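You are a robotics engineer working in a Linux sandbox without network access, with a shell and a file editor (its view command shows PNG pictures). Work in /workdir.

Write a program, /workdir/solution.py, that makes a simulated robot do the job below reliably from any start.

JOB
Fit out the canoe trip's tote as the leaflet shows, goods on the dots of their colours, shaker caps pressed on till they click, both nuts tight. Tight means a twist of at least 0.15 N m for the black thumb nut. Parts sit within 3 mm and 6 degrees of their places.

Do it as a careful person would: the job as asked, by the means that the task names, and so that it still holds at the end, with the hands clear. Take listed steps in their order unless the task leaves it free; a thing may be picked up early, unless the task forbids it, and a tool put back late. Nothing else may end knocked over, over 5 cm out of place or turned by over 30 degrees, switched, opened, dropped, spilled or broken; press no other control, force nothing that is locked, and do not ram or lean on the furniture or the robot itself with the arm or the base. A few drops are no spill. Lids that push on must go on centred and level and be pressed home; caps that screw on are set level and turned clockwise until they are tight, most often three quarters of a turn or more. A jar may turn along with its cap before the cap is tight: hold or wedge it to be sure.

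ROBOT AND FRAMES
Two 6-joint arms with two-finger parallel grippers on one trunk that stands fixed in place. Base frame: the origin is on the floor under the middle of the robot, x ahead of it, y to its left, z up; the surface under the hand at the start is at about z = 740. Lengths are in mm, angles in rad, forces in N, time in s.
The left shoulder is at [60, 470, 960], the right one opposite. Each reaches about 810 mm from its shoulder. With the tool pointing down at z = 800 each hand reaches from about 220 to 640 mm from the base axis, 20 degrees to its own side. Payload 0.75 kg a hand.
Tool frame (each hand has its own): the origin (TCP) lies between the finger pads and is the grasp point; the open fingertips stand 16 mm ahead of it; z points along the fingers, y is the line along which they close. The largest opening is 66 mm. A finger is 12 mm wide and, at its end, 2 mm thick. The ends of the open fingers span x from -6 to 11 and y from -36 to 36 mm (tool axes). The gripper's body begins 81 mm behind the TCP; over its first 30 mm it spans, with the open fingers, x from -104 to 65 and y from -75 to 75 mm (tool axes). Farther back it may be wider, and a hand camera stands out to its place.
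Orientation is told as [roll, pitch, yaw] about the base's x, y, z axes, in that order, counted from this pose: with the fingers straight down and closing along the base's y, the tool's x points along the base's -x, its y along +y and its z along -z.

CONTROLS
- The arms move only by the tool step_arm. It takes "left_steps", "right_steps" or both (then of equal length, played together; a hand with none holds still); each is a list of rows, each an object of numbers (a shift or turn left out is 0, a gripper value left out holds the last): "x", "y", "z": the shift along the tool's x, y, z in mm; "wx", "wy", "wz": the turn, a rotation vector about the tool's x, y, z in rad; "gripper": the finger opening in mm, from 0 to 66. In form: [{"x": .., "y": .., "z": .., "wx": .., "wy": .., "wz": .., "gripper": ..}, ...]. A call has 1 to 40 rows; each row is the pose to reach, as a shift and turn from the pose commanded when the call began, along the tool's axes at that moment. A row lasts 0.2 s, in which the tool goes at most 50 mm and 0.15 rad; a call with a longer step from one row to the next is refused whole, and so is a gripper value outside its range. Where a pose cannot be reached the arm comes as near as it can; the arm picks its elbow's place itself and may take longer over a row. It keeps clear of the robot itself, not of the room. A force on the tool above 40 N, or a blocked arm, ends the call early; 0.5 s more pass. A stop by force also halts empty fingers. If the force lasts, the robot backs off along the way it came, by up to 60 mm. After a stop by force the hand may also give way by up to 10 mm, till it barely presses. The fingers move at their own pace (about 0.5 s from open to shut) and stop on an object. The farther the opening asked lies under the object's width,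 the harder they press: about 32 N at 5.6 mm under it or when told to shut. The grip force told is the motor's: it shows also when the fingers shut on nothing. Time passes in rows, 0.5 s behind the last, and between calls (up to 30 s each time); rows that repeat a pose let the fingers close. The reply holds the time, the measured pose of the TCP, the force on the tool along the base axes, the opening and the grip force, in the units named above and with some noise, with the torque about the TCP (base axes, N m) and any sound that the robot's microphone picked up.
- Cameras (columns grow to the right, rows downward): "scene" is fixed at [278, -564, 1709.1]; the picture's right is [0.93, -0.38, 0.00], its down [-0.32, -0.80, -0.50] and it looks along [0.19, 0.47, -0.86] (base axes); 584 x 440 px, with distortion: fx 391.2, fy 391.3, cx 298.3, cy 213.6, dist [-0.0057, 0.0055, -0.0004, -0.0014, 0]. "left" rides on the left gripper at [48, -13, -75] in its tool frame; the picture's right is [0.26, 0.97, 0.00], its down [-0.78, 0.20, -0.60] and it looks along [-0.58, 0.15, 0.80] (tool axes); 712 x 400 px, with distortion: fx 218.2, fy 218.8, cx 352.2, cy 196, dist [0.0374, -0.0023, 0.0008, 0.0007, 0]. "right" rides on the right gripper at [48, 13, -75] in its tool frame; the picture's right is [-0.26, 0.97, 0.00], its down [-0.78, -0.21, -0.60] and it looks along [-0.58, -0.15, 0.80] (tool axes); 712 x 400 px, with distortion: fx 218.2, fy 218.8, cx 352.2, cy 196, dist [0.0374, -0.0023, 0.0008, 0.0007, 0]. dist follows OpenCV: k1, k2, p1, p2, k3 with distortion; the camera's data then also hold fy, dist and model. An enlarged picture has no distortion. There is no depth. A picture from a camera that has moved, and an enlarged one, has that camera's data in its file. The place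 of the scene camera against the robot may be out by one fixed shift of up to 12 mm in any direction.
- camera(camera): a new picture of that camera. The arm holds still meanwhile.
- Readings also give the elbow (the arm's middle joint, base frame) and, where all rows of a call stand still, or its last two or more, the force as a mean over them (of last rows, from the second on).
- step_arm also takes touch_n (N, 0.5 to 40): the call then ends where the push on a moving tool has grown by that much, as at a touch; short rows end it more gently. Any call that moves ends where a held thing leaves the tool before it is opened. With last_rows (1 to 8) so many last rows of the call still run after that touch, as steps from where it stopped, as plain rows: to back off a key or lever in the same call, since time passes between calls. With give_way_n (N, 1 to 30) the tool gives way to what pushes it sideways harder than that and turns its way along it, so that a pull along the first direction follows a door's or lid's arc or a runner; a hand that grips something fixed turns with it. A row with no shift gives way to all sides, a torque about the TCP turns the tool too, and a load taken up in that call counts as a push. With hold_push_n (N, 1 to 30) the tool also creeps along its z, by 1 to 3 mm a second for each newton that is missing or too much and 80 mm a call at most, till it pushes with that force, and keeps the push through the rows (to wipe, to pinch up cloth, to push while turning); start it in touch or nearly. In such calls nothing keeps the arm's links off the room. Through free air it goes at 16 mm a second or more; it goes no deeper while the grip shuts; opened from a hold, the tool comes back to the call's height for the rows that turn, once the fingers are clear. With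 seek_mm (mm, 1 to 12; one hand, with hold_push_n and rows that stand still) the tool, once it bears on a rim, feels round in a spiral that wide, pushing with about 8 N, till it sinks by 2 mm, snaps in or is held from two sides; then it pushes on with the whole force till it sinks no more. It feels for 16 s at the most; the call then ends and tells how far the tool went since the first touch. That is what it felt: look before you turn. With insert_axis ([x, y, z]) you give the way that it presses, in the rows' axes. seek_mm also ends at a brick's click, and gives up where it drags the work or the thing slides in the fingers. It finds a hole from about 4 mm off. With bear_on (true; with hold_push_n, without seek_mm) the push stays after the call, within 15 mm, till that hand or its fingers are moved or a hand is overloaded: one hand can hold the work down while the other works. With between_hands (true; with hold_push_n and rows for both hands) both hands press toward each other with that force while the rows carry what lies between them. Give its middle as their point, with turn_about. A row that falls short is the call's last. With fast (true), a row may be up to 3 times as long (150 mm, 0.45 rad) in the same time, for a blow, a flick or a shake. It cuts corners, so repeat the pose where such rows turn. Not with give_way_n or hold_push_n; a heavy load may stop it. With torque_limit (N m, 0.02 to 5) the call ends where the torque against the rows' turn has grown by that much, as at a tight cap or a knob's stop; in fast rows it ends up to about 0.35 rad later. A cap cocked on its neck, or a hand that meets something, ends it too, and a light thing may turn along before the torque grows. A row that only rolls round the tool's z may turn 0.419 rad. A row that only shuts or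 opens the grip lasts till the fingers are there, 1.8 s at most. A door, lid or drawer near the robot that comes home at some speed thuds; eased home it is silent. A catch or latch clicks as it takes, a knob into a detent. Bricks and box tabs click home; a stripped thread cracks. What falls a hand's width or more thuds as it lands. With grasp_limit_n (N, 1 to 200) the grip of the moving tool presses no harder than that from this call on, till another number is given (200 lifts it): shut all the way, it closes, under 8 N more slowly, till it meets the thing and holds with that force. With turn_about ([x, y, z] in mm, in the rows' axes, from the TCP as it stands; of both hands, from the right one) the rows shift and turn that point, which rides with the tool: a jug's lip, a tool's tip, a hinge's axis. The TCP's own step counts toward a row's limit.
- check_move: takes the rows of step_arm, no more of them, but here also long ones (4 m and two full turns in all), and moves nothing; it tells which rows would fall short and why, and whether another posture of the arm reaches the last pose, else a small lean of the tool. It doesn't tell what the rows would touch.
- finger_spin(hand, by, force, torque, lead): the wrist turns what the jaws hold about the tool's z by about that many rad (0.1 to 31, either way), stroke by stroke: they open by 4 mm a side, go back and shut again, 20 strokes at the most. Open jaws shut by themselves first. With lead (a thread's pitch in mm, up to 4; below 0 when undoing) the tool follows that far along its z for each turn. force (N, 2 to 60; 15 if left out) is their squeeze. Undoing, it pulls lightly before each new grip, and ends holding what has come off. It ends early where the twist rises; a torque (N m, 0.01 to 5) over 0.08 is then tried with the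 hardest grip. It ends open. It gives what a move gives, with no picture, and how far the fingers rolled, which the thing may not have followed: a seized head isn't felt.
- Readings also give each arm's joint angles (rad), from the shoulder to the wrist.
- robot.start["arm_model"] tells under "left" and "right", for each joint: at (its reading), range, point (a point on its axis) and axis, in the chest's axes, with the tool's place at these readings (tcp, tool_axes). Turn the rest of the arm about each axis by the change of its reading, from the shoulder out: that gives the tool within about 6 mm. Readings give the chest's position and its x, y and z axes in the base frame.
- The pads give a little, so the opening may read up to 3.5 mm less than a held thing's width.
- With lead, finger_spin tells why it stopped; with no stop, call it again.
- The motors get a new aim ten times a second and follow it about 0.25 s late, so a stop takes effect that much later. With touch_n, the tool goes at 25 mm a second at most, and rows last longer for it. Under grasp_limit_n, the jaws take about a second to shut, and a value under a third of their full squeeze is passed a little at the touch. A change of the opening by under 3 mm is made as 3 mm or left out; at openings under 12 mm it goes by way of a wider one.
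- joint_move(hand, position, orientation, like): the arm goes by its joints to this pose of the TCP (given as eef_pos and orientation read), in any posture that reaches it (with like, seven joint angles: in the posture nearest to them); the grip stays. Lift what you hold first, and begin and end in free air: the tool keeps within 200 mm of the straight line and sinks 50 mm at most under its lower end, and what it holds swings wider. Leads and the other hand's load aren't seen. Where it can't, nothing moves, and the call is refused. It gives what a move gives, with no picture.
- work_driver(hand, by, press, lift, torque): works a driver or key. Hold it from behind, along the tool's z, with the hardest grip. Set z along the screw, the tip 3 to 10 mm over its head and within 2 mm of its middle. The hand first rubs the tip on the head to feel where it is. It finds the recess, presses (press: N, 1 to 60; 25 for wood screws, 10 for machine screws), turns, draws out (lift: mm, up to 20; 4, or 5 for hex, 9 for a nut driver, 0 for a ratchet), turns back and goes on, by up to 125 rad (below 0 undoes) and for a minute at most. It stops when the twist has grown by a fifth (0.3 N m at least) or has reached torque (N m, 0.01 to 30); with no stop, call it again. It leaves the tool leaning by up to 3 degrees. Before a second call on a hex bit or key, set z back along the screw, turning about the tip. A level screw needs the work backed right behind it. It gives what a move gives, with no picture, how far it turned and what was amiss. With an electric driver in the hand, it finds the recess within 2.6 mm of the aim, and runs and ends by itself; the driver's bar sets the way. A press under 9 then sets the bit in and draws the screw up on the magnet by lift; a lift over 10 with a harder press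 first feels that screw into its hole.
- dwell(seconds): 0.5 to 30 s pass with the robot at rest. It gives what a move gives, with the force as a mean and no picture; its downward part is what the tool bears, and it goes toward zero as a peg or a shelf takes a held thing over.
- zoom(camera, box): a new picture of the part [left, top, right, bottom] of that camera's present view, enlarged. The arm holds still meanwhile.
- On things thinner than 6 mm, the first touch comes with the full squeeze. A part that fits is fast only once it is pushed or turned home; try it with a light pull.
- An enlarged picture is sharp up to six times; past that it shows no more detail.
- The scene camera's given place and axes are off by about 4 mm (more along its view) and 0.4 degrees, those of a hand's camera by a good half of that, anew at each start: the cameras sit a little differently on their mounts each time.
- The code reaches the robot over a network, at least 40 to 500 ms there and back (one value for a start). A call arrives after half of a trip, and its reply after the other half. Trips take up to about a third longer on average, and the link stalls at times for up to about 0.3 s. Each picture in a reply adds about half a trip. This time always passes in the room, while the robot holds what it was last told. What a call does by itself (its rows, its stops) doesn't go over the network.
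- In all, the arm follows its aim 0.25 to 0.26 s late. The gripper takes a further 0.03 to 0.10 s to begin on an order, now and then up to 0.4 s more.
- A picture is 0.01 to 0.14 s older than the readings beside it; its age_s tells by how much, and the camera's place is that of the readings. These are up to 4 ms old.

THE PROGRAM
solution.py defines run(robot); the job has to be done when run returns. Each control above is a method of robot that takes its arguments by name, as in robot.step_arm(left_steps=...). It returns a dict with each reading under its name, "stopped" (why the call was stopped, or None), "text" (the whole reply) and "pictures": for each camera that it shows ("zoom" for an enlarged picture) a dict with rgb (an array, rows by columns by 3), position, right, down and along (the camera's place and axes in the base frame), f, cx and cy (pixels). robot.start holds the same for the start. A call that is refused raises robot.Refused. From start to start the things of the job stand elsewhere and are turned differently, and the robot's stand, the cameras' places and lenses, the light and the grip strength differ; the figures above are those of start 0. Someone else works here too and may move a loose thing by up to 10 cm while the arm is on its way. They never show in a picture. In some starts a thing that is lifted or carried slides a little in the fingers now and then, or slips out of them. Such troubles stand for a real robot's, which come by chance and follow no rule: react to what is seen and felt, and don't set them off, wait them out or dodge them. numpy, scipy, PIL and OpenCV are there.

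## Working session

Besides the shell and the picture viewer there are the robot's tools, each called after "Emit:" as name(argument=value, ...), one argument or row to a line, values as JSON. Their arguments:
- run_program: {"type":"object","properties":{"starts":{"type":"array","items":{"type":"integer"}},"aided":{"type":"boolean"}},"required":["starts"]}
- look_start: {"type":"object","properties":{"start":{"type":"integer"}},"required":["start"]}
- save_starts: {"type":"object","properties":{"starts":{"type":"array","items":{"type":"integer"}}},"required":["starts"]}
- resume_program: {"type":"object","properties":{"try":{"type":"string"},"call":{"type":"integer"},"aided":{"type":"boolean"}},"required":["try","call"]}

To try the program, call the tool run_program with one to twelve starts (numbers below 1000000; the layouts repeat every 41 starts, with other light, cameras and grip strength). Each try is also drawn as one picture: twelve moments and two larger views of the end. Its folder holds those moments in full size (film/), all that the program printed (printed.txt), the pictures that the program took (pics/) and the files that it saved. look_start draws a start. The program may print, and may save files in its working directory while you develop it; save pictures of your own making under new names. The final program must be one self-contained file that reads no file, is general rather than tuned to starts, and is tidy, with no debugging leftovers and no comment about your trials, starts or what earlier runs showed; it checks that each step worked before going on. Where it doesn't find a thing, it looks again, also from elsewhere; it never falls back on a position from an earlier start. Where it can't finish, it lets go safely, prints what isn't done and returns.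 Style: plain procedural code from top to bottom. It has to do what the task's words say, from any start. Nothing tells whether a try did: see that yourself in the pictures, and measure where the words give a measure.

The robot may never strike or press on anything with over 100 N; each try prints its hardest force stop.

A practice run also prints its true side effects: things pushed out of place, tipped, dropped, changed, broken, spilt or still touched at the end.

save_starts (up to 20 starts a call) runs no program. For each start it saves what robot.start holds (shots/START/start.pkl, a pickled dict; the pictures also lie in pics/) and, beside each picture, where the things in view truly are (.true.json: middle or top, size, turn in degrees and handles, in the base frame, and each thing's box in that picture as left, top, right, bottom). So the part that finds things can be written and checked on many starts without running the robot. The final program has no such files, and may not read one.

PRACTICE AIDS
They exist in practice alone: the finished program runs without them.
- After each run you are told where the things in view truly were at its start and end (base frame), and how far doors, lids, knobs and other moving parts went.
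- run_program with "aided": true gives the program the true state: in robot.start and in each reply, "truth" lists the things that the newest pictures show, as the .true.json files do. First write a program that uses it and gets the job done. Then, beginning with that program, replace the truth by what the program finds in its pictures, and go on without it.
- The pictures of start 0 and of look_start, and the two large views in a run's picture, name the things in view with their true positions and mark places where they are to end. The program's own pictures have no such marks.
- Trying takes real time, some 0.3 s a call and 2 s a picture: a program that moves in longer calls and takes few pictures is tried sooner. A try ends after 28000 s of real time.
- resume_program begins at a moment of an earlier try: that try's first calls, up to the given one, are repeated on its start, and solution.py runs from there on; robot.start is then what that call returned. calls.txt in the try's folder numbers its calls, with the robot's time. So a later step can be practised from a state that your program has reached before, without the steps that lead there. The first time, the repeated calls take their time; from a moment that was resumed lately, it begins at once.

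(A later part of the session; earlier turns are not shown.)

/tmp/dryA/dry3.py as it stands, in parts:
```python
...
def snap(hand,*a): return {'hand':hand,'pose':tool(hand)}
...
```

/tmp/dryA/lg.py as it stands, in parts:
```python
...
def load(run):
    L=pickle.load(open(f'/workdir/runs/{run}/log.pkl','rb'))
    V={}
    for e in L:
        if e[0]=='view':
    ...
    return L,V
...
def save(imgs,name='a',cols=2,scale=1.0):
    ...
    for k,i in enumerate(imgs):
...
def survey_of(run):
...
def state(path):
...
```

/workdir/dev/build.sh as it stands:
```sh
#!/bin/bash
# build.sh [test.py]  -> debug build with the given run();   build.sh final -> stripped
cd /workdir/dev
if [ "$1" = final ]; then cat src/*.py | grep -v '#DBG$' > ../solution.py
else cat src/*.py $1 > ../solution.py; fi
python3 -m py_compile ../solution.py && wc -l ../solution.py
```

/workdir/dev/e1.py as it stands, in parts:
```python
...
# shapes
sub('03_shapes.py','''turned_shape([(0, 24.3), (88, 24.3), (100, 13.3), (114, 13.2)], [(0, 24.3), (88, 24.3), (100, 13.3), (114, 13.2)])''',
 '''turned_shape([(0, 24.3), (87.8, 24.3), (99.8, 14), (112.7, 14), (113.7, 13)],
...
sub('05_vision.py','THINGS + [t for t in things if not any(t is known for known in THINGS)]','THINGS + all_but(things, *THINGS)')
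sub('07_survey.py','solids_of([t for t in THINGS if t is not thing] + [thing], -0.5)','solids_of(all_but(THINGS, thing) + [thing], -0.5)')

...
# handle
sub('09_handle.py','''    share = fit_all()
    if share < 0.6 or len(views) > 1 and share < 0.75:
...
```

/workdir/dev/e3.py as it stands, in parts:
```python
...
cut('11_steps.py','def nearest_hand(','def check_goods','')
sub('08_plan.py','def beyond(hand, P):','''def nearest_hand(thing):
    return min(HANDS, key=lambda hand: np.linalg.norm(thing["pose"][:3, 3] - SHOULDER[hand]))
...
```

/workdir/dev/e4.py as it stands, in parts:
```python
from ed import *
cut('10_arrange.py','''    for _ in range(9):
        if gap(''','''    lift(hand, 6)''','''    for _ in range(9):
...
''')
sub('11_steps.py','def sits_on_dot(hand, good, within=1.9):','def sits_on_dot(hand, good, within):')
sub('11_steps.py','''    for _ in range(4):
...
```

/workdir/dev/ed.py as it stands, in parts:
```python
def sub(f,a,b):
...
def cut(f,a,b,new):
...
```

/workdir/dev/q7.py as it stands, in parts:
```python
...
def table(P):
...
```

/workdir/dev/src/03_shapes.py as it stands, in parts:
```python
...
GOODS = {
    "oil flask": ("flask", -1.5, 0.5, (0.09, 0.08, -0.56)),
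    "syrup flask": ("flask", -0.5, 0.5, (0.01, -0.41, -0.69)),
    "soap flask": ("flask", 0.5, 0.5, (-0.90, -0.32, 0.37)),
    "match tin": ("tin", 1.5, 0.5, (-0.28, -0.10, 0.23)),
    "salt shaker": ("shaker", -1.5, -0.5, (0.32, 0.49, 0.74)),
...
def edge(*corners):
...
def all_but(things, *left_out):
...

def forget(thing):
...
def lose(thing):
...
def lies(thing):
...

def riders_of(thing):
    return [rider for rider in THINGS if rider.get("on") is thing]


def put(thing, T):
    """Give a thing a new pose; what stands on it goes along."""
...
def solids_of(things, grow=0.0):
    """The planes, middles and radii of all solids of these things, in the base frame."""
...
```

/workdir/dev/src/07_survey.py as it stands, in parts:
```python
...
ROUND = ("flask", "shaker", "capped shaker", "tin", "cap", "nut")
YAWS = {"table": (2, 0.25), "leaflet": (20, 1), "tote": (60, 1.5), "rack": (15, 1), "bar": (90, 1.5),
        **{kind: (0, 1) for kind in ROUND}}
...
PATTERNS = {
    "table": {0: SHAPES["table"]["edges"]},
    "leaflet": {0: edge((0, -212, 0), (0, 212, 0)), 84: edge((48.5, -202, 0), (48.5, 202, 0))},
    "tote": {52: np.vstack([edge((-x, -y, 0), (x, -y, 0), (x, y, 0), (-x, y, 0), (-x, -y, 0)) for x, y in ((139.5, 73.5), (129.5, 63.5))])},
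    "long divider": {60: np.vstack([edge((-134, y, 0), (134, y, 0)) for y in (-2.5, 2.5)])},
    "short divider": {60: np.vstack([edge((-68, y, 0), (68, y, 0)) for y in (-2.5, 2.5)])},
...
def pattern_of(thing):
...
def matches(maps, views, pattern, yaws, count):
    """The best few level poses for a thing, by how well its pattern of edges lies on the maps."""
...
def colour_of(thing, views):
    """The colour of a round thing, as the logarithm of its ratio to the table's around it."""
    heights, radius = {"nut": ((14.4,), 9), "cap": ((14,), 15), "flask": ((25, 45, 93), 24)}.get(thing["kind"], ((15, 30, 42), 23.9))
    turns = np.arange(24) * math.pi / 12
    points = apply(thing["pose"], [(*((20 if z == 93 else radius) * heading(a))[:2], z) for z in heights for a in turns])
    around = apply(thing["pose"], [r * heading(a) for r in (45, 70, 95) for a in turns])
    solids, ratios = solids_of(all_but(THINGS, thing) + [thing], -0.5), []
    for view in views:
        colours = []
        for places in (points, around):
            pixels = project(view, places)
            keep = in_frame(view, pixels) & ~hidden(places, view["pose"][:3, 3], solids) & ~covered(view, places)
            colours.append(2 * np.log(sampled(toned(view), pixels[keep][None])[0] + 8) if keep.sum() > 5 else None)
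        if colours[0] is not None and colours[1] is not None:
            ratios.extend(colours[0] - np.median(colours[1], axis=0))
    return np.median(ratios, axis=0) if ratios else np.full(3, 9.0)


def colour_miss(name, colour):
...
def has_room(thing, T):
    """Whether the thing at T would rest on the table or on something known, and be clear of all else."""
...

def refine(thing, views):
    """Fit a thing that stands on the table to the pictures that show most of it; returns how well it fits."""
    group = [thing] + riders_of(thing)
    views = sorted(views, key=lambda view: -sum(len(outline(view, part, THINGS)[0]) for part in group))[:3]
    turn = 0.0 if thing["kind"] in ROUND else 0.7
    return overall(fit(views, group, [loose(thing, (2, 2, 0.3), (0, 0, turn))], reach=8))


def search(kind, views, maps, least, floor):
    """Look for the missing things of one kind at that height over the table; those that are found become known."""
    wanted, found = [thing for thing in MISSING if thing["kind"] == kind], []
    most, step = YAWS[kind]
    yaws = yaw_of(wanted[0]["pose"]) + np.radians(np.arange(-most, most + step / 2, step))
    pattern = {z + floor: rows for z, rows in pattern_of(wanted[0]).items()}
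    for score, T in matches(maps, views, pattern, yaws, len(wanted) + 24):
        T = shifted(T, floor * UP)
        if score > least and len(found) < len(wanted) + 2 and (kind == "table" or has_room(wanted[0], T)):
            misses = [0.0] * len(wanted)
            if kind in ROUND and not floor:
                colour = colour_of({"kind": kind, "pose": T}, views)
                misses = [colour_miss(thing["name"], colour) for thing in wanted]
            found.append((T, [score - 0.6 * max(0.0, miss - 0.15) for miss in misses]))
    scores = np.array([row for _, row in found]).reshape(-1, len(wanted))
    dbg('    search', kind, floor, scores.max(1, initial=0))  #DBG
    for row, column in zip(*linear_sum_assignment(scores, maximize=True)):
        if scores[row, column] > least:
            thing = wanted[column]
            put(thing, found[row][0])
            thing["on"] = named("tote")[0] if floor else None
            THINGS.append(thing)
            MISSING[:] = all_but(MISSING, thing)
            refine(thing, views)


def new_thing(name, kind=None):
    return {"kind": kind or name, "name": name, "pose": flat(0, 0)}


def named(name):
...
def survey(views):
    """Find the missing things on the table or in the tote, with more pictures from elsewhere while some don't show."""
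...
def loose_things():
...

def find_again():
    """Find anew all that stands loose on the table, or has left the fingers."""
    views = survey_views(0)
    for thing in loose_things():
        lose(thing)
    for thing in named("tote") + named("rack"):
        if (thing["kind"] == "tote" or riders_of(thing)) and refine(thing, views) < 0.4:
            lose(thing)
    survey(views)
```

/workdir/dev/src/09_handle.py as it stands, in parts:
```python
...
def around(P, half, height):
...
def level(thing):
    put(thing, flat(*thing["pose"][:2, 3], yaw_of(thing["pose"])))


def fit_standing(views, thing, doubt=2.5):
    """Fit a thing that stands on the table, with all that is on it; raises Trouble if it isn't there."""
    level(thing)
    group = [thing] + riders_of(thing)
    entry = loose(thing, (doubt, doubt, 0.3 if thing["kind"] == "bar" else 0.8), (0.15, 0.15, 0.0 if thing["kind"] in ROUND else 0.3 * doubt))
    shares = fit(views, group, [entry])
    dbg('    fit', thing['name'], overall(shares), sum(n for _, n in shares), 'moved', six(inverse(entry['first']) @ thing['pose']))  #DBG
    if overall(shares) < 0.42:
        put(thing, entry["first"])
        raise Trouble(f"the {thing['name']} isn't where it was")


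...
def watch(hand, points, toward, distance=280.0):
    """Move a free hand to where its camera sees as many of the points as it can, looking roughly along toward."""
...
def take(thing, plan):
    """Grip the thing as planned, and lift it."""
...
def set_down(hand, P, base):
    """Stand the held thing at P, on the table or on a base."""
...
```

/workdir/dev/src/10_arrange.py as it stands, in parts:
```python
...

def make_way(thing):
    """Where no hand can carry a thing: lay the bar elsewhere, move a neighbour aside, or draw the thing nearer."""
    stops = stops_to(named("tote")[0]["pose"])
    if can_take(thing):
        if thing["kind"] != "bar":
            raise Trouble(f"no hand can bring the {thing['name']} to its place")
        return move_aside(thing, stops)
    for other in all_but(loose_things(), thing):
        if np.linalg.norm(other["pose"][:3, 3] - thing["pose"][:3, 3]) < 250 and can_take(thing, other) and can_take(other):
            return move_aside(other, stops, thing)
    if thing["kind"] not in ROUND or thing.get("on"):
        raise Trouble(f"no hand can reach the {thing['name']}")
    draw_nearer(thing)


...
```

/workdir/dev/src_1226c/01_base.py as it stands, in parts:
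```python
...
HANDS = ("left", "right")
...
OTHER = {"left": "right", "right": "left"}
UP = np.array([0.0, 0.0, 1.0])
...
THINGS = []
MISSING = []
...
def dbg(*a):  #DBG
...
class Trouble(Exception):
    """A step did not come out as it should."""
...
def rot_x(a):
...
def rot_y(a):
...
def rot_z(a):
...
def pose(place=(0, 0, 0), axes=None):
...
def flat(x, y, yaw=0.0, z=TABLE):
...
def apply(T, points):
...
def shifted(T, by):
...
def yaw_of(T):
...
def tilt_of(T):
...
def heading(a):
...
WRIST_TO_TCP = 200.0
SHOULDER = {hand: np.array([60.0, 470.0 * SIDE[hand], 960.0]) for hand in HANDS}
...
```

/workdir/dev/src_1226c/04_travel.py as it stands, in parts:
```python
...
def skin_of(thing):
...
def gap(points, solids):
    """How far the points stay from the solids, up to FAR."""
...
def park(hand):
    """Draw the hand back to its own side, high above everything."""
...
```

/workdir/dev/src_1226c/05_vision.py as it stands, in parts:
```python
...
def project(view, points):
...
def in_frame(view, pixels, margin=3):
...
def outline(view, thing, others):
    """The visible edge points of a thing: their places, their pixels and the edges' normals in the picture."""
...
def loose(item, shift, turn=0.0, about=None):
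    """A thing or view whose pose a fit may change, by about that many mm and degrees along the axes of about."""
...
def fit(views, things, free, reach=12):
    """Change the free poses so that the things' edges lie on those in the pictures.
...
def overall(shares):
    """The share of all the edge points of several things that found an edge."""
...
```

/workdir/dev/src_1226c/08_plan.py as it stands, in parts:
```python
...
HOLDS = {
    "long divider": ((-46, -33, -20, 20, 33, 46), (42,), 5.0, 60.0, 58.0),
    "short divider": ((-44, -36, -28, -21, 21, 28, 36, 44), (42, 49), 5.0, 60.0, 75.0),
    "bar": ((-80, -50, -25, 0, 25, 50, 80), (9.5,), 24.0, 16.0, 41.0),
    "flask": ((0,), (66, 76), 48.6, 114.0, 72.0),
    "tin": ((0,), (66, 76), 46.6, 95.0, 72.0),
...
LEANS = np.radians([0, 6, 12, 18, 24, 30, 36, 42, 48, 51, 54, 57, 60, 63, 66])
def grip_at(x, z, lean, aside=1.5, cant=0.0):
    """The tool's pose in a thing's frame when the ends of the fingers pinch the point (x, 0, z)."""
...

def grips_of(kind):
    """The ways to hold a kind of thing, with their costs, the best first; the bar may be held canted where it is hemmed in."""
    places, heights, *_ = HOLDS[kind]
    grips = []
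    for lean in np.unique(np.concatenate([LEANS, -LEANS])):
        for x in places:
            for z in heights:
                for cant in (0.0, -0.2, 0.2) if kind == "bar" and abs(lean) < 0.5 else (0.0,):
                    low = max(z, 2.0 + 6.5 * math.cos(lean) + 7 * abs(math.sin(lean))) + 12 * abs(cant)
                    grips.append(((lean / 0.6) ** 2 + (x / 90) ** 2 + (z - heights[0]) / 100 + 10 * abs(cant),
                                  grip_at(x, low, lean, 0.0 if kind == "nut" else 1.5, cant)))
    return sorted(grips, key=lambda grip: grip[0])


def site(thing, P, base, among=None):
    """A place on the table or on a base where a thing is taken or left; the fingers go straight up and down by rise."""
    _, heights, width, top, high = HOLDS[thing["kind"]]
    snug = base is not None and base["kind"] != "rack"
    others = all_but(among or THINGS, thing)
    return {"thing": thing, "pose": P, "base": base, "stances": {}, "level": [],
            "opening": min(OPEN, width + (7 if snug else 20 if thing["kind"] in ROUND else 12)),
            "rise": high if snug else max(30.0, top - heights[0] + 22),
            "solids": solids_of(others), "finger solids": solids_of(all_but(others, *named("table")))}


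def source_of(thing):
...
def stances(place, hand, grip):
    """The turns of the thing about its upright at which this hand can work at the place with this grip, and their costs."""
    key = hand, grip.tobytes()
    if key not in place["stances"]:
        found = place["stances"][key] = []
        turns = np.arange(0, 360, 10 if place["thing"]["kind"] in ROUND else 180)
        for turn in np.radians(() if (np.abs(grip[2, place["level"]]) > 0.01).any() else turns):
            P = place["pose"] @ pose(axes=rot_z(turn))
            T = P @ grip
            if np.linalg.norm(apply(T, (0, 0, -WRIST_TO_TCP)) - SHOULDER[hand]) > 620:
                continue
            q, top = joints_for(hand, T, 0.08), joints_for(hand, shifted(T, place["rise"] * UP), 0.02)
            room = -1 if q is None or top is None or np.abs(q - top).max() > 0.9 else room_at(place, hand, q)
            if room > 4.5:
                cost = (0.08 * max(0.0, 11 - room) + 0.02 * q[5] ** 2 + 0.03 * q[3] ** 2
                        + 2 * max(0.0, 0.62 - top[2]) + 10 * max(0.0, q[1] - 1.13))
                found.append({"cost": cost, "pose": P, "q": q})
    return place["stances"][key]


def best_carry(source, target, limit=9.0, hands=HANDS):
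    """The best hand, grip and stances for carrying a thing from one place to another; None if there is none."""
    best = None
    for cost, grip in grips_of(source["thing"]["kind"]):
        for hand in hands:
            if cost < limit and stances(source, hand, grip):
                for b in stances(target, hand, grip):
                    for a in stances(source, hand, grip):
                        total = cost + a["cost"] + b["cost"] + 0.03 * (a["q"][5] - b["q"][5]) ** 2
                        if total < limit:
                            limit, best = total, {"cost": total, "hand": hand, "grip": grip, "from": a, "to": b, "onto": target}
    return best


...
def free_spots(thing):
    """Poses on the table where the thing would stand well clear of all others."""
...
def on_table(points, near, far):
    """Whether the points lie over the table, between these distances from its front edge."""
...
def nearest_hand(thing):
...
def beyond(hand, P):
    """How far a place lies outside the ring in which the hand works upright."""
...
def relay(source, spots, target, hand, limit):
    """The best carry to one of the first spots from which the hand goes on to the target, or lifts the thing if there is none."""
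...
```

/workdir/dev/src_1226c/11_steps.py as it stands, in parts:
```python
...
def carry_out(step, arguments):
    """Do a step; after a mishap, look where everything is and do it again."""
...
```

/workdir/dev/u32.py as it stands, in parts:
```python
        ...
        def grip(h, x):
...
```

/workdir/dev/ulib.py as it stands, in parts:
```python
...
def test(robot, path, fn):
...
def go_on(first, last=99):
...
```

View /workdir/pics/a.png

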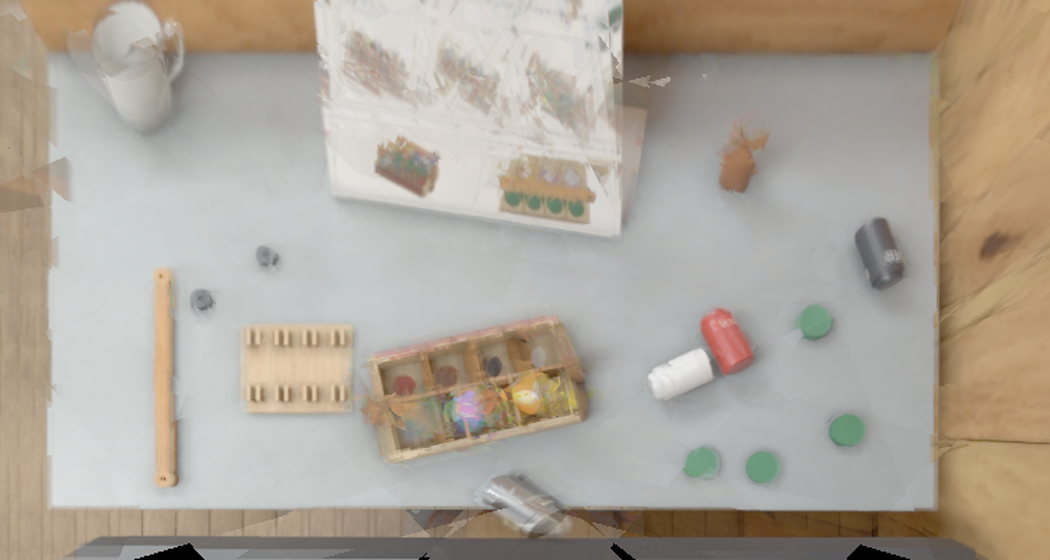

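```bash
cd /workdir/dev; python3 - <<'E'
from ed import *
sub('03_shapes.py','''def riders_of(thing):''','''def footing(thing):
    """The level frame on the table under a thing that stands or lies there."""
    return flat(*apply(thing["pose"], 42 * lies(thing) * UP)[:2], yaw_of(thing["pose"] @ pose(axes=rot_y(-lies(thing) * math.pi / 2))))


def riders_of(thing):''')
E
python3 - <<'E'
import re
p='/workdir/dev/src/03_shapes.py'; s=open(p).read()
i=s.index('def footing(thing):'); j=s.index('def riders_of(thing):')
s=s[:i]+'''def footing(thing):
    """The frame about which a thing on the table may have shifted and turned: its own, or a level one where it lies."""
    return pose(apply(thing["pose"], 42 * UP)) if lies(thing) else thing["pose"]


'''+s[j:]
open(p,'w').write(s)
E
python3 - <<'E'
from ed import *
sub('07_survey.py','''    around = apply(thing["pose"], [r * heading(a) for r in (45, 70, 95) for a in turns])
''','''    around = apply(flat(*footing(thing)[:2, 3]), [r * heading(a) for r in (45, 70, 95) for a in turns])
''')
cut('07_survey.py','def refine(','def search(','''def refine(thing, views):
    """Fit a thing on the table to the pictures that show most of it; returns how well it fits."""
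    group = [thing] + riders_of(thing)
    views = sorted(views, key=lambda view: -sum(len(outline(view, part, THINGS)[0]) for part in group))[:3]
    shift, turn = (6, 4.0) if lies(thing) else (2, 0.0 if thing["kind"] in ROUND else 0.7)
    return overall(fit(views, group, [loose(thing, (shift, shift, 0.3), (0, 0, turn), footing(thing))], reach=8))


''')
sub('07_survey.py','''def new_thing(''','''def search_fallen(thing, views, maps):
    """Look for one of the goods lying on its side on the table; if it is found it becomes known."""
    half, tries = min(PATTERNS[thing["kind"]]) / 2, []
    pattern = {24: np.vstack([edge((-half, y, 0), (half, y, 0)) for y in (-25.5, 25.5)] + [edge((x, -20, 0), (x, 20, 0)) for x in (-half, half)])}
    solids = solids_of(all_but(THINGS, *named("table")))
    for score, T in matches(maps, views, pattern, np.radians(range(0, 180, 5)), 60):
        for turn in (0.0, math.pi):
            trial = dict(thing, pose=T @ pose(axes=rot_z(turn)) @ pose((-half, 0, 24), rot_y(math.pi / 2)))
            if len(tries) < 24 and on_table([T[:3, 3]], -10, 690) and gap(apply(trial["pose"], 0.8 * skin_of(thing) + 8 * UP), solids) > 0:
                share = refine(trial, views)
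                miss = colour_miss(thing["name"], colour_of(trial, views))
                tries.append((share - 0.6 * max(0.0, miss - 0.2), trial["pose"]))
                dbg('    fallen', thing['name'], score, share, miss, footing(trial)[:2, 3], trial['pose'][:2, 2])  #DBG
    score, T = max(tries, key=lambda entry: entry[0], default=(0.0, None))
    if score > 0.45:
        thing.update(pose=T, on=None)
        THINGS.append(thing)
        MISSING[:] = all_but(MISSING, thing)


def new_thing(''')
E
./build.sh ulib.py; cat > q23.py <<'E'
from lg import *
import time
L,vs=survey_of('044_start16')
state('044_start16/surveyed')
MISSING.append(new_thing('match tin','tin'))
for t in loose_things(): lose(t)
for t in MISSING: t['pose']=flat(0,0,yaw_of(t['pose']) if t['kind']=='bar' else 0)
maps={}
for kind in YAWS:
    if any(t['kind']==kind for t in MISSING): search(kind,vs,maps,0.52,0.0)
print([t['name'] for t in MISSING])
rows=[]
S.dbg=lambda *a: rows.append([np.round(v,2).tolist() if isinstance(v,(np.ndarray,float,np.floating)) else v for v in a[1:]])
for t in list(MISSING):
    rows.clear(); t0=time.time(); search_fallen(t,vs,maps)
    print(len(rows),'%.1fs'%(time.time()-t0))
    for r in sorted(rows,key=lambda r:-(r[2]-0.6*max(0,r[3]-0.2)))[:5]: print('  ',r)
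print([t['name'] for t in MISSING])
E
python3 q23.py
```

```text
2402 ../solution.py
    search bar 0.0 [0.699999988079071]
    search shaker 0.0 [0.57]
    search tin 0.0 []
    search cap 0.0 [0.77, 0.75, 0.74, 0.73, 0.46, 0.43]
    search nut 0.0 [0.6899999976158142, 0.6499999761581421]
['match tin', 'salt shaker', 'pepper shaker', 'chili shaker']
24 4.1s
   ['match tin', 0.4099999964237213, 0.56, 0.22, [582.1, -508.98], [0.94, 0.34]]
   ['match tin', 0.3799999952316284, 0.54, 0.16, [229.01, 7.47], [0.54, 0.84]]
   ['match tin', 0.4099999964237213, 0.53, 0.26, [592.52, -505.21], [-0.94, -0.34]]
   ['match tin', 0.5699999928474426, 0.6, 0.39, [411.84, -221.93], [0.4, -0.92]]
   ['match tin', 0.3799999952316284, 0.47, 0.1, [233.14, 14.45], [-0.56, -0.83]]
18 2.7s
   ['salt shaker', 0.5099999904632568, 0.78, 0.21, [412.39, -221.81], [-0.4, 0.91]]
   ['salt shaker', 0.5099999904632568, 0.64, 0.19, [416.17, -230.39], [0.42, -0.91]]
   ['salt shaker', 0.3499999940395355, 0.58, 0.13, [228.29, 8.38], [-0.56, -0.83]]
   ['salt shaker', 0.3499999940395355, 0.55, 0.15, [233.19, 15.45], [0.56, 0.83]]
   ['salt shaker', 0.5299999713897705, 0.76, 0.87, [461.63, -287.6], [0.89, 0.46]]
15 2.4s
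   ['pepper shaker', 0.3499999940395355, 0.58, 0.49, [228.29, 8.38], [-0.56, -0.83]]
   ['pepper shaker', 0.5299999713897705, 0.76, 0.85, [461.63, -287.6], [0.89, 0.46]]
   ['pepper shaker', 0.3499999940395355, 0.55, 0.51, [233.19, 15.45], [0.56, 0.83]]
   ['pepper shaker', 0.5299999713897705, 0.6, 0.79, [453.48, -292.03], [-0.89, -0.46]]
   ['pepper shaker', 0.3100000023841858, 0.21, 0.6, [467.56, -226.13], [0.41, -0.91]]
15 2.6s
   ['chili shaker', 0.5299999713897705, 0.76, 0.18, [461.63, -287.6], [0.89, 0.46]]
   ['chili shaker', 0.5299999713897705, 0.6, 0.17, [453.48, -292.03], [-0.89, -0.46]]
   ['chili shaker', 0.3499999940395355, 0.58, 0.68, [228.29, 8.38], [-0.56, -0.83]]
   ['chili shaker', 0.3499999940395355, 0.55, 0.64, [233.19, 15.45], [0.56, 0.83]]
   ['chili shaker', 0.3100000023841858, 0.21, 0.82, [467.56, -226.13], [0.41, -0.91]]
['pepper shaker']
```

```bash
cd /workdir/dev; cat > q24.py <<'E'
from lg import *
L,vs=survey_of('044_start16')
ims=[]
for v in vs:
    p=project(v,np.array([[229.,8,764]]))[0]
    if in_frame(v,p[None],10)[0]:
        r=int(v['f']*75/np.linalg.norm(v['pose'][:3,3]-(229,8,764)))
        im=cv2.getRectSubPix(v['rgb'],(2*r,2*r),tuple(p)); ims.append(cv2.resize(im,(300,300),interpolation=cv2.INTER_CUBIC))
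L,V=load('043_start16')
for c in (357,366,375):
    v=V[c]; t=[t for t in v['things'] if t['name']=='match tin'][0]; P=apply(t['pose'],(0,0,47)); p=project(v,P[None])[0]; r=int(v['f']*70/np.linalg.norm(v['pose'][:3,3]-P))
    ims.append(cv2.resize(cv2.getRectSubPix(v['rgb'],(2*r,2*r),tuple(p)),(300,300)))
save(ims,'a',4,1.0); print(len(ims))
E
python3 q24.py
```

```text
5
```

View /workdir/pics/a.png

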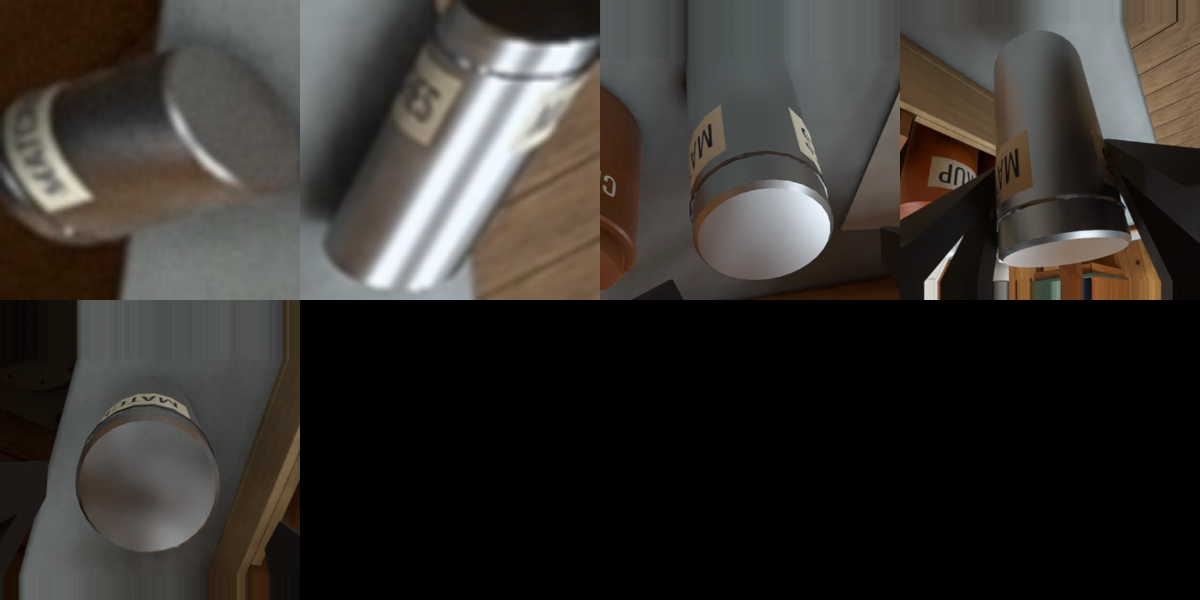

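```bash
cd /workdir/dev; python3 - <<'E'
from ed import *
cut('07_survey.py','def search(','def new_thing(','''def adopt(wanted, scores, poses, least, base):
    """Share out the places among the missing things by their scores; returns the things that got one and are now known."""
    scores, found = np.reshape(scores, (-1, len(wanted))), []
    for row, column in zip(*linear_sum_assignment(scores, maximize=True)):
        if scores[row, column] > least:
            found.append(wanted[column])
            put(wanted[column], poses[row][column])
            wanted[column]["on"] = base
    THINGS.extend(found)
    MISSING[:] = all_but(MISSING, *found)
    return found


def search(kind, views, maps, least, floor):
    """Look for the missing things of one kind at that height over the table."""
    wanted, scores, poses = [thing for thing in MISSING if thing["kind"] == kind], [], []
    most, step = YAWS[kind]
    yaws = yaw_of(wanted[0]["pose"]) + np.radians(np.arange(-most, most + step / 2, step))
    pattern = {z + floor: rows for z, rows in pattern_of(wanted[0]).items()}
    for score, T in matches(maps, views, pattern, yaws, len(wanted) + 24):
        T = shifted(T, floor * UP)
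        if score > least and len(poses) < len(wanted) + 2 and (kind == "table" or has_room(wanted[0], T)):
            misses = [0.0] * len(wanted)
            if kind in ROUND and not floor:
                colour = colour_of({"kind": kind, "pose": T}, views)
                misses = [colour_miss(thing["name"], colour) for thing in wanted]
            scores.append([score - 0.6 * max(0.0, miss - 0.15) for miss in misses])
            poses.append([T] * len(wanted))
    dbg('    search', kind, floor, np.array([max(row) for row in scores]))  #DBG
    for thing in adopt(wanted, scores, poses, least, named("tote")[0] if floor else None):
        refine(thing, views)


def either_way(thing, T, views):
    """Fit a good that lies at about T with its top toward either end; returns the better score and pose."""
    tries = []
    for turn in (np.eye(4), pose(HOLDS[thing["kind"]][3] * UP, rot_x(math.pi))):
        trial = dict(thing, pose=T @ turn)
        share = refine(trial, views)
        tries.append((share - 0.6 * max(0.0, colour_miss(thing["name"], colour_of(trial, views)) - 0.2), trial["pose"]))
    dbg('    either way', thing['name'], np.array([score for score, _ in tries]), footing(trial)[:2, 3])  #DBG
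    return max(tries, key=lambda entry: entry[0])


def search_fallen(views, maps):
    """Look for the missing goods lying on their sides on the table."""
    wanted, tries = [thing for thing in MISSING if thing["name"] in GOODS], []
    pattern = {24: np.vstack([edge((-42, y, 0), (42, y, 0)) for y in (-25.5, 25.5)] + [edge((x, -20, 0), (x, 20, 0)) for x in (-42, 42)])}
    taken = all_but(THINGS, *named("table"))
    for _, P in matches(maps, views, pattern, np.radians(range(0, 180, 5)), 80) if wanted else ():
        trial = {"kind": "shaker", "pose": P @ pose((-42, 0, 24), rot_y(math.pi / 2))}
        core = apply(trial["pose"], 0.8 * skin_of(trial) + 8 * UP)
        if len(tries) < len(wanted) + 6 and on_table([P[:3, 3]], -10, 690) and gap(core, solids_of(taken)) > 0:
            tries.append([either_way(thing, trial["pose"] @ pose((42 - HOLDS[thing["kind"]][3] / 2) * UP), views) for thing in wanted])
            if max(score for score, _ in tries[-1]) > 0.45:
                taken.append(trial)
    if tries:
        adopt(wanted, [[score for score, _ in row] for row in tries], [[T for _, T in row] for row in tries], 0.45, None)


''')
sub('07_survey.py','''                        search(kind, views, maps, least, floor)
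''','''                        search(kind, views, maps, least, floor)
            if least > 0.5 and any("in hand" in thing for thing in THINGS + MISSING):
                search_fallen(views, maps)
''')
sub('08_plan.py','''        turns = np.arange(0, 360, 10 if place["thing"]["kind"] in ROUND else 180)
''','''        turns = np.arange(0, 360, 10 if place["thing"]["kind"] in ROUND and not lies(place) else 180)
''')
sub('08_plan.py','''            if np.linalg.norm(apply(T, (0, 0, -WRIST_TO_TCP)) - SHOULDER[hand]) > 620:
''','''            if np.linalg.norm(apply(T, (0, 0, -WRIST_TO_TCP)) - SHOULDER[hand]) > 620 or lies(place) and T[2, 2] > -0.66:
''')
sub('09_handle.py','''    put(thing, flat(*thing["pose"][:2, 3], yaw_of(thing["pose"])))
''','''    if not lies(thing):
        put(thing, flat(*thing["pose"][:2, 3], yaw_of(thing["pose"])))
''')
sub('09_handle.py','''    entry = loose(thing, (doubt, doubt, 0.3 if thing["kind"] == "bar" else 0.8), (0.15, 0.15, 0.0 if thing["kind"] in ROUND else 0.3 * doubt))
''','''    turn = 2.0 if lies(thing) else 0.0 if thing["kind"] in ROUND else 0.3 * doubt
    entry = loose(thing, (doubt, doubt, 0.3 if thing["kind"] == "bar" else 0.8), (0.15, 0.15, turn), footing(thing))
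''')
sub('10_arrange.py','''def make_way(''','''def stand_up(thing):
    """Look closely at a good that has fallen over, to tell its top from its foot, and stand it on a free spot."""
    hand, place = nearest_hand(thing), footing(thing)[:3, 3]
    park(OTHER[hand])
    watch(hand, around(pose(place + 26 * UP), 45, 0), UP, 200.0)
    forget(thing)
    thing["pose"] = either_way(thing, thing["pose"], [snap(hand, around(pose(place - 24 * UP), 75, 48))])[1]
    THINGS.append(thing)
    spots = sorted(free_spots(thing), key=lambda P: np.linalg.norm(P[:3, 3] - place) + 2 * beyond(hand, P))
    plan = relay(source_of(thing), spots, None, hand, 9.0) or relay(source_of(thing), spots[::8], None, OTHER[hand], 9.0)
    if plan is None:
        raise Trouble(f"no hand can stand the {thing['name']} up")
    dbg('stand up', thing['name'], plan['hand'], plan['cost'], 180 - math.degrees(tilt_of(plan['grip'])), plan['to']['pose'][:3, 3])  #DBG
    take(thing, plan)
    set_down(plan["hand"], plan["to"]["pose"], None)


def make_way(''')
sub('11_steps.py','''                find_again()
''','''                find_again()
                for thing in filter(lies, loose_things()):
                    stand_up(thing)
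''')
E
./build.sh ulib.py; cat > q23.py <<'E'
from lg import *
import time
L,vs=survey_of('044_start16')
state('044_start16/surveyed')
MISSING.append(new_thing('match tin','tin'))
for t in loose_things(): lose(t)
t0=time.time(); survey(vs); print(time.time()-t0)
for t in filter(lies,loose_things()):
    hand=nearest_hand(t); place=footing(t)[:3,3]
    spots = sorted(free_spots(t), key=lambda P: np.linalg.norm(P[:3, 3] - place) + 2 * beyond(hand, P))
    plan = relay(source_of(t), spots, None, hand, 9.0) or relay(source_of(t), spots[::8], None, OTHER[hand], 9.0)
    print(t['name'],place.round(),t['pose'][:3,2].round(2),plan and (plan['hand'],round(plan['cost'],2),round(180 - math.degrees(tilt_of(plan['grip']))), plan['to']['pose'][:3, 3].round()))
E
python3 q23.py | cut -c1-150 | grep -v "either way" ; cat /tmp/dryA/out.txt | tail -n +13 | cut -c1-220
```

```text
2439 ../solution.py
    search bar 0.0 [0.699999988079071]
    search shaker 0.0 [0.5699999928474426]
    search shaker 9.0 []
    search tin 0.0 []
    search tin 9.0 []
    search cap 0.0 [0.77, 0.75, 0.74, 0.73, 0.46, 0.43]
    search nut 0.0 [0.6899999976158142, 0.6499999761581421]
16.890113592147827
chili shaker [ 462. -288.  764.] [ 0.89  0.46 -0.  ] ('right', np.float64(3.11), 57, array([ 537., -203.,  740.]))
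salt shaker [ 416. -230.  764.] [ 0.42 -0.91  0.  ] ('right', np.float64(3.47), 57, array([ 537., -228.,  740.]))
match tin [229.   8. 764.] [-0.55 -0.84 -0.  ] None
pepper shaker [ 583. -509.  764.] [-0.94 -0.34  0.  ] ('right', np.float64(1.76), 42, array([ 587., -303.,  740.]))
32 ok | tote ([355.0, 110.0], -90, 2.2) aside 1 tip 0 relays 3 worst (1.4, 'oil flask') 50s (30, "the tote's place")
```

```bash
cd /workdir/dev; python3 - <<'E'
from ed import *
cut('08_plan.py','def grips_of(','def site(','''def grips_of(kind, middle=0.0):
    """The ways to hold a kind of thing with leans about middle, the best first, with their costs; the bar may be held canted."""
    places, heights, *_ = HOLDS[kind]
    grips = []
    for lean in np.unique([s * (middle + t * LEANS) for s in (-1, 1) for t in (-1, 1)]):
        for x in places:
            for z in heights:
                for cant in (0.0, -0.2, 0.2) if kind == "bar" and abs(lean) < 0.5 else (0.0,):
                    low = max(z, 2.0 + 6.5 * math.cos(lean) + 7 * abs(math.sin(lean))) + 12 * abs(cant)
                    grips.append((((abs(lean) - middle) / 0.6) ** 2 + (x / 90) ** 2 + (z - heights[0]) / 100 + 10 * abs(cant),
                                  grip_at(x, low, lean, 0.0 if kind == "nut" else 1.5, cant)))
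    return sorted(grips, key=lambda grip: grip[0])


''')
sub('08_plan.py','''grips_of(source["thing"]["kind"]):''','''grips_of(source["thing"]["kind"], math.pi / 2 * lies(target)):''')
sub('03_shapes.py','''def footing(thing):''','''def on_its_side(kind, P):
    """The pose of a good that lies with its middle over the level frame P, and its top toward P's x."""
    return P @ pose((-HOLDS[kind][3] / 2, 0, 24), rot_y(math.pi / 2))


def footing(thing):''')
cut('03_shapes.py','def footing(thing):','def riders_of(','''def footing(thing):
    """The frame about which a thing on the table may have shifted and turned: its own, or a level one where it lies."""
    return pose(apply(thing["pose"], HOLDS[thing["kind"]][3] / 2 * UP)) if lies(thing) else thing["pose"]


''')
sub('07_survey.py','''        trial = {"kind": "shaker", "pose": P @ pose((-42, 0, 24), rot_y(math.pi / 2))}''','''        trial = {"kind": "shaker", "pose": on_its_side("shaker", P)}''')
sub('07_survey.py','''trial["pose"] @ pose((42 - HOLDS[thing["kind"]][3] / 2) * UP), views)''','''on_its_side(thing["kind"], P), views)''')
cut('10_arrange.py','def stand_up(','def make_way(','''def righting_plan(thing):
    """A carry that stands a fallen good on a free spot, or else lays it there with its top toward the shoulder."""
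    source, near = source_of(thing), nearest_hand(thing)
    spots = sorted(free_spots(thing), key=lambda P: np.linalg.norm(P[:3, 3] - thing["pose"][:3, 3]) + 2 * beyond(near, P))
    plan = relay(source, spots, None, near, 9.0)
    for P in spots[:200:4]:
        bed = on_its_side(thing["kind"], flat(*P[:2, 3], math.atan2(*(SHOULDER[near] - P[:3, 3])[1::-1])))
        points = apply(bed, skin_of(thing))
        if plan is None and on_table(points, 40, 430) and gap(points, source["finger solids"]) > 25:
            plan = best_carry(source, site(thing, bed, None))
    if plan is None:
        raise Trouble(f"no hand can stand the {thing['name']} up")
    return plan


def stand_up(thing):
    """Look closely at a good that has fallen over, to tell its top from its foot, and stand it up."""
    hand, place = nearest_hand(thing), footing(thing)[:3, 3]
    park(OTHER[hand])
    watch(hand, around(pose(place + 26 * UP), 45, 0), UP, 200.0)
    forget(thing)
    thing["pose"] = either_way(thing, thing["pose"], [snap(hand, around(pose(place - 24 * UP), 75, 48))])[1]
    THINGS.append(thing)
    for _ in range(3):
        if lies(thing):
            plan = righting_plan(thing)
            dbg('stand up', thing['name'], plan['hand'], plan['cost'], 180 - math.degrees(tilt_of(plan['grip'])), plan['to']['pose'][:3, 3])  #DBG
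            take(thing, plan)
            set_down(plan["hand"], plan["to"]["pose"], None)


''')
E
./build.sh ulib.py; cat > q23.py <<'E'
from lg import *
import time
L,vs=survey_of('044_start16')
state('044_start16/surveyed')
MISSING.append(new_thing('match tin','tin'))
for t in loose_things(): lose(t)
t0=time.time(); survey(vs); print(time.time()-t0)
for t in list(filter(lies,loose_things())):
  for k in range(2):
    t['pose']=t['pose']@pose(HOLDS[t["kind"]][3] * UP, rot_x(math.pi)); t0=time.time()
    try: plan=righting_plan(t)
    except Trouble: plan=None
    print(t['name'],footing(t)[:3,3].round(),t['pose'][:3,2].round(2),plan and (plan['hand'],round(plan['cost'],2),round(180 - math.degrees(tilt_of(plan['grip']))), plan['to']['pose'][:3, 3].round()),round(time.time()-t0,1))
E
python3 q23.py | cut -c1-150 | grep -v "search" | grep -v -E "\[0\.[0-3][0-9]*, 0\.[0-3][0-9]*\]|\[-"
```

```text
2458 ../solution.py
    either way chili shaker [0.76, 0.48] [456.03, -290.55]
    either way match tin [0.42, 0.36] [418.26, -236.93]
    either way salt shaker [0.45, 0.64] [416.17, -230.39]
    either way match tin [0.54, 0.65] [226.31, 3.66]
    either way salt shaker [0.49, 0.56] [228.44, 8.27]
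    either way match tin [0.54, 0.49] [587.35, -507.1]
    either way salt shaker [0.6, 0.62] [582.71, -509.43]
    either way pepper shaker [0.74, 0.8] [582.71, -509.43]
    either way chili shaker [0.46, 0.51] [582.71, -509.43]
19.605506896972656
chili shaker [ 462. -288.  764.] [ 0.89  0.46 -0.  ] ('right', np.float64(3.11), 57, array([ 537., -203.,  740.])) 2.3
salt shaker [ 416. -230.  764.] [ 0.42 -0.91  0.  ] ('right', np.float64(3.48), 57, array([ 537., -203.,  740.])) 3.7
match tin [226.   4. 764.] [0.55 0.84 0.  ] ('left', np.float64(3.39), 57, array([ 362., -152.,  740.])) 1.7
pepper shaker [ 583. -509.  764.] [ 0.94  0.34 -0.  ] ('right', np.float64(0.38), 90, array([ 578., -533.,  764.])) 0.4
```

```bash
cd /workdir/dev; python3 - <<'E'
from ed import *
cut('07_survey.py','def either_way(','def search_fallen(','''def either_way(thing, T, views):
    """Fit a good that lies at about T with its top toward either end; returns the best score and pose."""
    tries = []
    for turn in (np.eye(4), pose(HOLDS[thing["kind"]][3] * UP, rot_x(math.pi))):
        for along in (-5, 5):
            trial = dict(thing, pose=T @ turn @ pose(along * UP))
            share = refine(trial, views)
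            tries.append((share - 0.6 * max(0.0, colour_miss(thing["name"], colour_of(trial, views)) - 0.2), trial["pose"]))
    dbg('    either way', thing['name'], np.array([score for score, _ in tries]), footing(trial)[:2, 3])  #DBG
    return max(tries, key=lambda entry: entry[0])


''')
sub('07_survey.py','def search_fallen(views, maps):','def search_fallen(views, maps, least):')
sub('07_survey.py','for score, _ in tries[-1]) > 0.45:','for score, _ in tries[-1]) > least:')
sub('07_survey.py','for row in tries], 0.45, None)','for row in tries], least, None)')
sub('07_survey.py','''            if least > 0.5 and any("in hand" in thing for thing in THINGS + MISSING):
                search_fallen(views, maps)
''','''            if any("in hand" in thing for thing in THINGS + MISSING):
                search_fallen(views, maps, least + 0.08)
''')
E
./build.sh ulib.py; python3 q23.py | cut -c1-150 | grep -v "search" | grep -v -E "way.*\[(-?0\.[0-4][0-9]*,? ?)+\] "; cat > q25.py <<'E'
from lg import *
for s in sys.argv[1:]:
    L,V=load(s); state(s+'/k0'); k0=pickle.load(open(f'/workdir/runs/{s}/k0.pkl','rb'))[2]
    vs=[V[c] for c in sorted(V) if c<=k0][-20:]
    for t in loose_things():
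        if t['name'] in GOODS: lose(t)
    MISSING[:]=[t for t in MISSING if t['name'] in('salt shaker','match tin','pepper shaker')]
    rows=[]; S.dbg=lambda *a: rows.append((round(float(a[2].max()),2),a[1],a[3].round().tolist()))
    search_fallen(vs,{},0.9); print(s,sorted(rows)[::-1][:3]); MISSING.clear()
E
python3 q25.py 043_start0 043_start13 039_start5 043_start17
```

```text
2459 ../solution.py
    either way chili shaker [0.76, 0.77, 0.23, 0.6] [453.5, -292.05]
    either way salt shaker [0.45, 0.77, 0.68, 0.5] [420.42, -239.59]
    either way match tin [0.54, 0.55, 0.44, 0.67] [226.18, 3.34]
    either way salt shaker [0.55, 0.5, 0.49, 0.57] [228.3, 8.4]
    either way match tin [0.54, 0.54, 0.6, 0.49] [587.35, -507.11]
    either way salt shaker [0.42, 0.6, 0.28, 0.62] [582.68, -509.43]
    either way pepper shaker [0.57, 0.74, 0.45, 0.79] [582.68, -509.43]
    either way chili shaker [0.29, 0.46, 0.16, 0.5] [582.68, -509.43]
26.06765055656433
chili shaker [ 462. -288.  764.] [-0.89 -0.46  0.  ] None 0.4
chili shaker [ 462. -288.  764.] [ 0.89  0.46 -0.  ] ('right', np.float64(3.07), 57, array([ 537., -203.,  740.])) 1.8
salt shaker [ 412. -222.  764.] [ 0.41 -0.91  0.  ] ('right', np.float64(3.01), 54, array([ 537., -203.,  740.])) 3.7
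salt shaker [ 412. -222.  764.] [-0.41  0.91 -0.  ] ('right', np.float64(2.39), 48, array([ 512., -177.,  740.])) 2.0
match tin [226.   3. 764.] [0.54 0.84 0.  ] ('left', np.float64(3.69), 57, array([ 262., -177.,  740.])) 1.0
match tin [226.   3. 764.] [-0.54 -0.84 -0.  ] None 0.8
pepper shaker [ 583. -509.  764.] [ 0.94  0.34 -0.  ] ('right', np.float64(0.38), 90, array([ 578., -533.,  764.])) 0.4
pepper shaker [ 583. -509.  764.] [-0.94 -0.34  0.  ] ('right', np.float64(1.75), 42, array([ 612., -353.,  740.])) 0.9
043_start0 [(0.23, 'salt shaker', [280.0, -49.0]), (0.21, 'salt shaker', [280.0, -67.0]), (0.2, 'salt shaker', [277.0, -252.0])]
043_start13 [(0.28, 'salt shaker', [314.0, -338.0]), (0.27, 'match tin', [403.0, -516.0]), (0.27, 'match tin', [299.0, 112.0])]
039_start5 [(0.31, 'pepper shaker', [539.0, -99.0]), (0.26, 'salt shaker', [329.0, 96.0]), (0.24, 'match tin', [538.0, -97.0])]
043_start17 [(0.27, 'salt shaker', [203.0, -26.0]), (0.26, 'salt shaker', [201.0, 43.0]), (0.26, 'match tin', [203.0, -24.0])]
```

```bash
cd /workdir/dev; cat > q26.py <<'E'
from lg import *
state('044_start16/surveyed')
t=new_thing('match tin','tin'); t['pose']=on_its_side('tin',flat(226,3,math.atan2(-.84,-.54))); THINGS.append(t)
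src=source_of(t)
for c,g in grips_of('tin',math.pi/2):
    for h in HANDS:
        s=stances(src,h,g)
        if s: print(h,round(c,2),round(180-math.degrees(tilt_of(g))),[(round(x['cost'],2),x['q'].round(2).tolist()) for x in s])
E
python3 q26.py | head; cat /tmp/dryA/out.txt | tail -n +14 | cut -c1-220
```

```text
33 ok | tote ([324.0, 70.0], 90, 3.3) aside 3 tip 0 relays 4 worst (1.4, 'cinnamon shaker') 125s (97, "the tote's place")
34 ok | tote ([405.0, 50.0], 90, 3.4) aside 1 tip 0 relays 7 worst (1.3, 'syrup flask') 54s (16, "the tote's place")
```

```bash
cd /workdir/dev; python3 - <<'E'
from ed import *
cut('08_plan.py','def grips_of(','def site(','''def grips_of(kind, sideways=False):
    """The ways to hold a kind of thing, with their costs, the best first; the bar may be held canted where it is hemmed in.

    A good that lies, and is to be laid down again, is held sideways.
    """
    places, heights, middle = HOLDS[kind][0], (45, 25, 65) if sideways else HOLDS[kind][1], sideways * math.pi / 2
    grips = []
    for lean in np.unique([s * (middle + t * LEANS) for s in (-1, 1) for t in (-1, 1)]):
        for x in places:
            for z in heights:
                for cant in (0.0, -0.2, 0.2) if kind == "bar" and abs(lean) < 0.5 else (0.0,):
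                    low = max(z, 2.0 + 6.5 * math.cos(lean) + 7 * abs(math.sin(lean))) + 12 * abs(cant)
                    grips.append((((abs(lean) - middle) / 0.6) ** 2 + (x / 90) ** 2 + abs(z - heights[0]) / 100 + 10 * abs(cant),
                                  grip_at(x, low, lean, 0.0 if kind == "nut" else 1.5, cant)))
    return sorted(grips, key=lambda grip: grip[0])


''')
sub('08_plan.py','''math.pi / 2 * lies(target)):''','''lies(target)):''')
sub('10_arrange.py','spots[:200:4]','spots[::5]')
E
./build.sh ulib.py; sed -i "s/grips_of('tin',math.pi\/2)/grips_of('tin',True)/" q26.py; cat >> q26.py <<'E'
plan=righting_plan(t); print(plan['hand'],plan['cost'],180 - math.degrees(tilt_of(plan['grip'])), plan['to']['pose'][:3, 3])
E
python3 q26.py | tail -8 | cut -c1-200
```

```text
2462 ../solution.py
right 0.32 102 [(np.float64(0.37), [1.2, 1.0, 0.91, 0.07, 1.45, 0.23])]
right 0.47 108 [(np.float64(0.42), [1.19, 1.13, 0.68, 0.09, 1.66, 0.23])]
left 0.69 114 [(np.float64(0.58), [1.05, 0.63, 1.72, 0.55, 0.72, 1.58])]
left 0.69 114 [(np.float64(0.56), [1.06, 0.63, 1.72, 0.55, 0.72, -1.55])]
left 1.3362360144664818 114.00000000000003 [559.71399921 610.4096765  764.        ]
```

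```bash
cd /workdir/dev; cat > u51.py <<'E'

def go():
    MISSING.append(new_thing('match tin', 'tin'))
    first = [True]
    def step():
        if first: first.clear(); raise Trouble('test')
    carry_out(step, ())
    go_on(8, 12)
def run(robot): test(robot,'/workdir/runs/044_start16/laid.pkl', go)
E
./build.sh "ulib.py u51.py"; sed -n 430,440p ../runs/044_start16/calls.txt; grep KEEP ../runs/044_start16/dbg.txt
```

```text
2471 ../solution.py
430 969.4 s step_arm
431 971.7 s step_arm
432 973.7 s step_arm
433 975.4 s step_arm
434 977.4 s step_arm
435 979.3 s step_arm
436 985.1 s step_arm
437 986.8 s step_arm
438 988.3 s step_arm
439 988.7 s zoom
440 991.9 s step_arm
[56 987s] KEEP laid
[98 1053s] KEEP surveyed
```

Emit:
resume_program(
  try="044_start16",
  call=437,
)

```text
start 16: the program ran to its end; ended at 1764 s after 375 calls; force stops 0; side effects: none; picture: runs/045_start16/film.png
truly, at the start (base frame, mm): plywood tote middle [496.0, 66.0, 828.0], turned 91.0 degrees; long divider middle [420.0, 270.0, 778.0], turned 0.0 degrees; short divider middle [420.0, 310.0, 778.0], turned 0.0 degrees; short divider middle [420.0, 350.0, 778.0], turned 0.0 degrees; short divider middle [420.0, 390.0, 778.0], turned 0.0 degrees; salt shaker middle [383.0, -248.0, 782.0], turned -172.0 degrees; pepper shaker middle [628.0, -429.0, 782.0], turned -26.0 degrees; cinnamon shaker middle [705.0, -302.0, 782.0], turned -104.0 degrees; chili shaker middle [544.0, -161.0, 782.0], turned -99.0 degrees; oil flask middle [408.0, -335.0, 797.0], turned -77.0 degrees; syrup flask middle [541.0, -245.0, 797.0], turned -129.0 degrees; soap flask middle [522.0, -334.0, 797.0], turned -94.0 degrees; match tin middle [695.0, -226.0, 787.0], turned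 -10.0 degrees; carrying bar middle [313.0, 16.0, 748.0], turned 92.0 degrees; shaker cap middle [282.0, -251.0, 747.0], turned -110.0 degrees; shaker cap middle [276.0, -341.0, 747.0], turned -133.0 degrees
truly, at the end (base frame, mm): plywood tote middle [382.0, 72.0, 828.0], turned 103.0 degrees; long divider middle [382.0, 72.0, 779.0], turned -78.0 degrees; short divider middle [396.0, 7.0, 779.0], turned 13.0 degrees; short divider middle [381.0, 72.0, 779.0], turned 13.0 degrees; short divider middle [368.0, 136.0, 779.0], turned 13.0 degrees; salt shaker middle [430.0, -147.0, 782.0], turned 116.0 degrees; pepper shaker middle [608.0, -398.0, 782.0], turned 44.0 degrees; cinnamon shaker middle [705.0, -302.0, 782.0], turned -104.0 degrees; chili shaker middle [557.0, -298.0, 782.0], turned -127.0 degrees; oil flask middle [372.0, -32.0, 806.0], turned -24.0 degrees; syrup flask middle [357.0, 33.0, 806.0], turned -105.0 degrees; soap flask middle [342.0, 97.0, 806.0], turned -31.0 degrees; match tin middle [456.0, 625.0, 763.0], turned 111.0 degrees; carrying bar middle [404.0, 524.0, 748.0], turned -180.0 degrees; shaker cap middle [282.0, -251.0, 747.0], turned -110.0 degrees; shaker cap middle [276.0, -341.0, 747.0], turned -133.0 degrees
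Mishap: test.
Mishap: no hand can bring the match tin to its place.
Mishap: the match tin isn't where it was.
Mishap: the match tin isn't where it was.
Mishap: the match tin isn't where it was.
Mishap: the match tin isn't where it was.
Mishap: the match tin isn't where it was.
```

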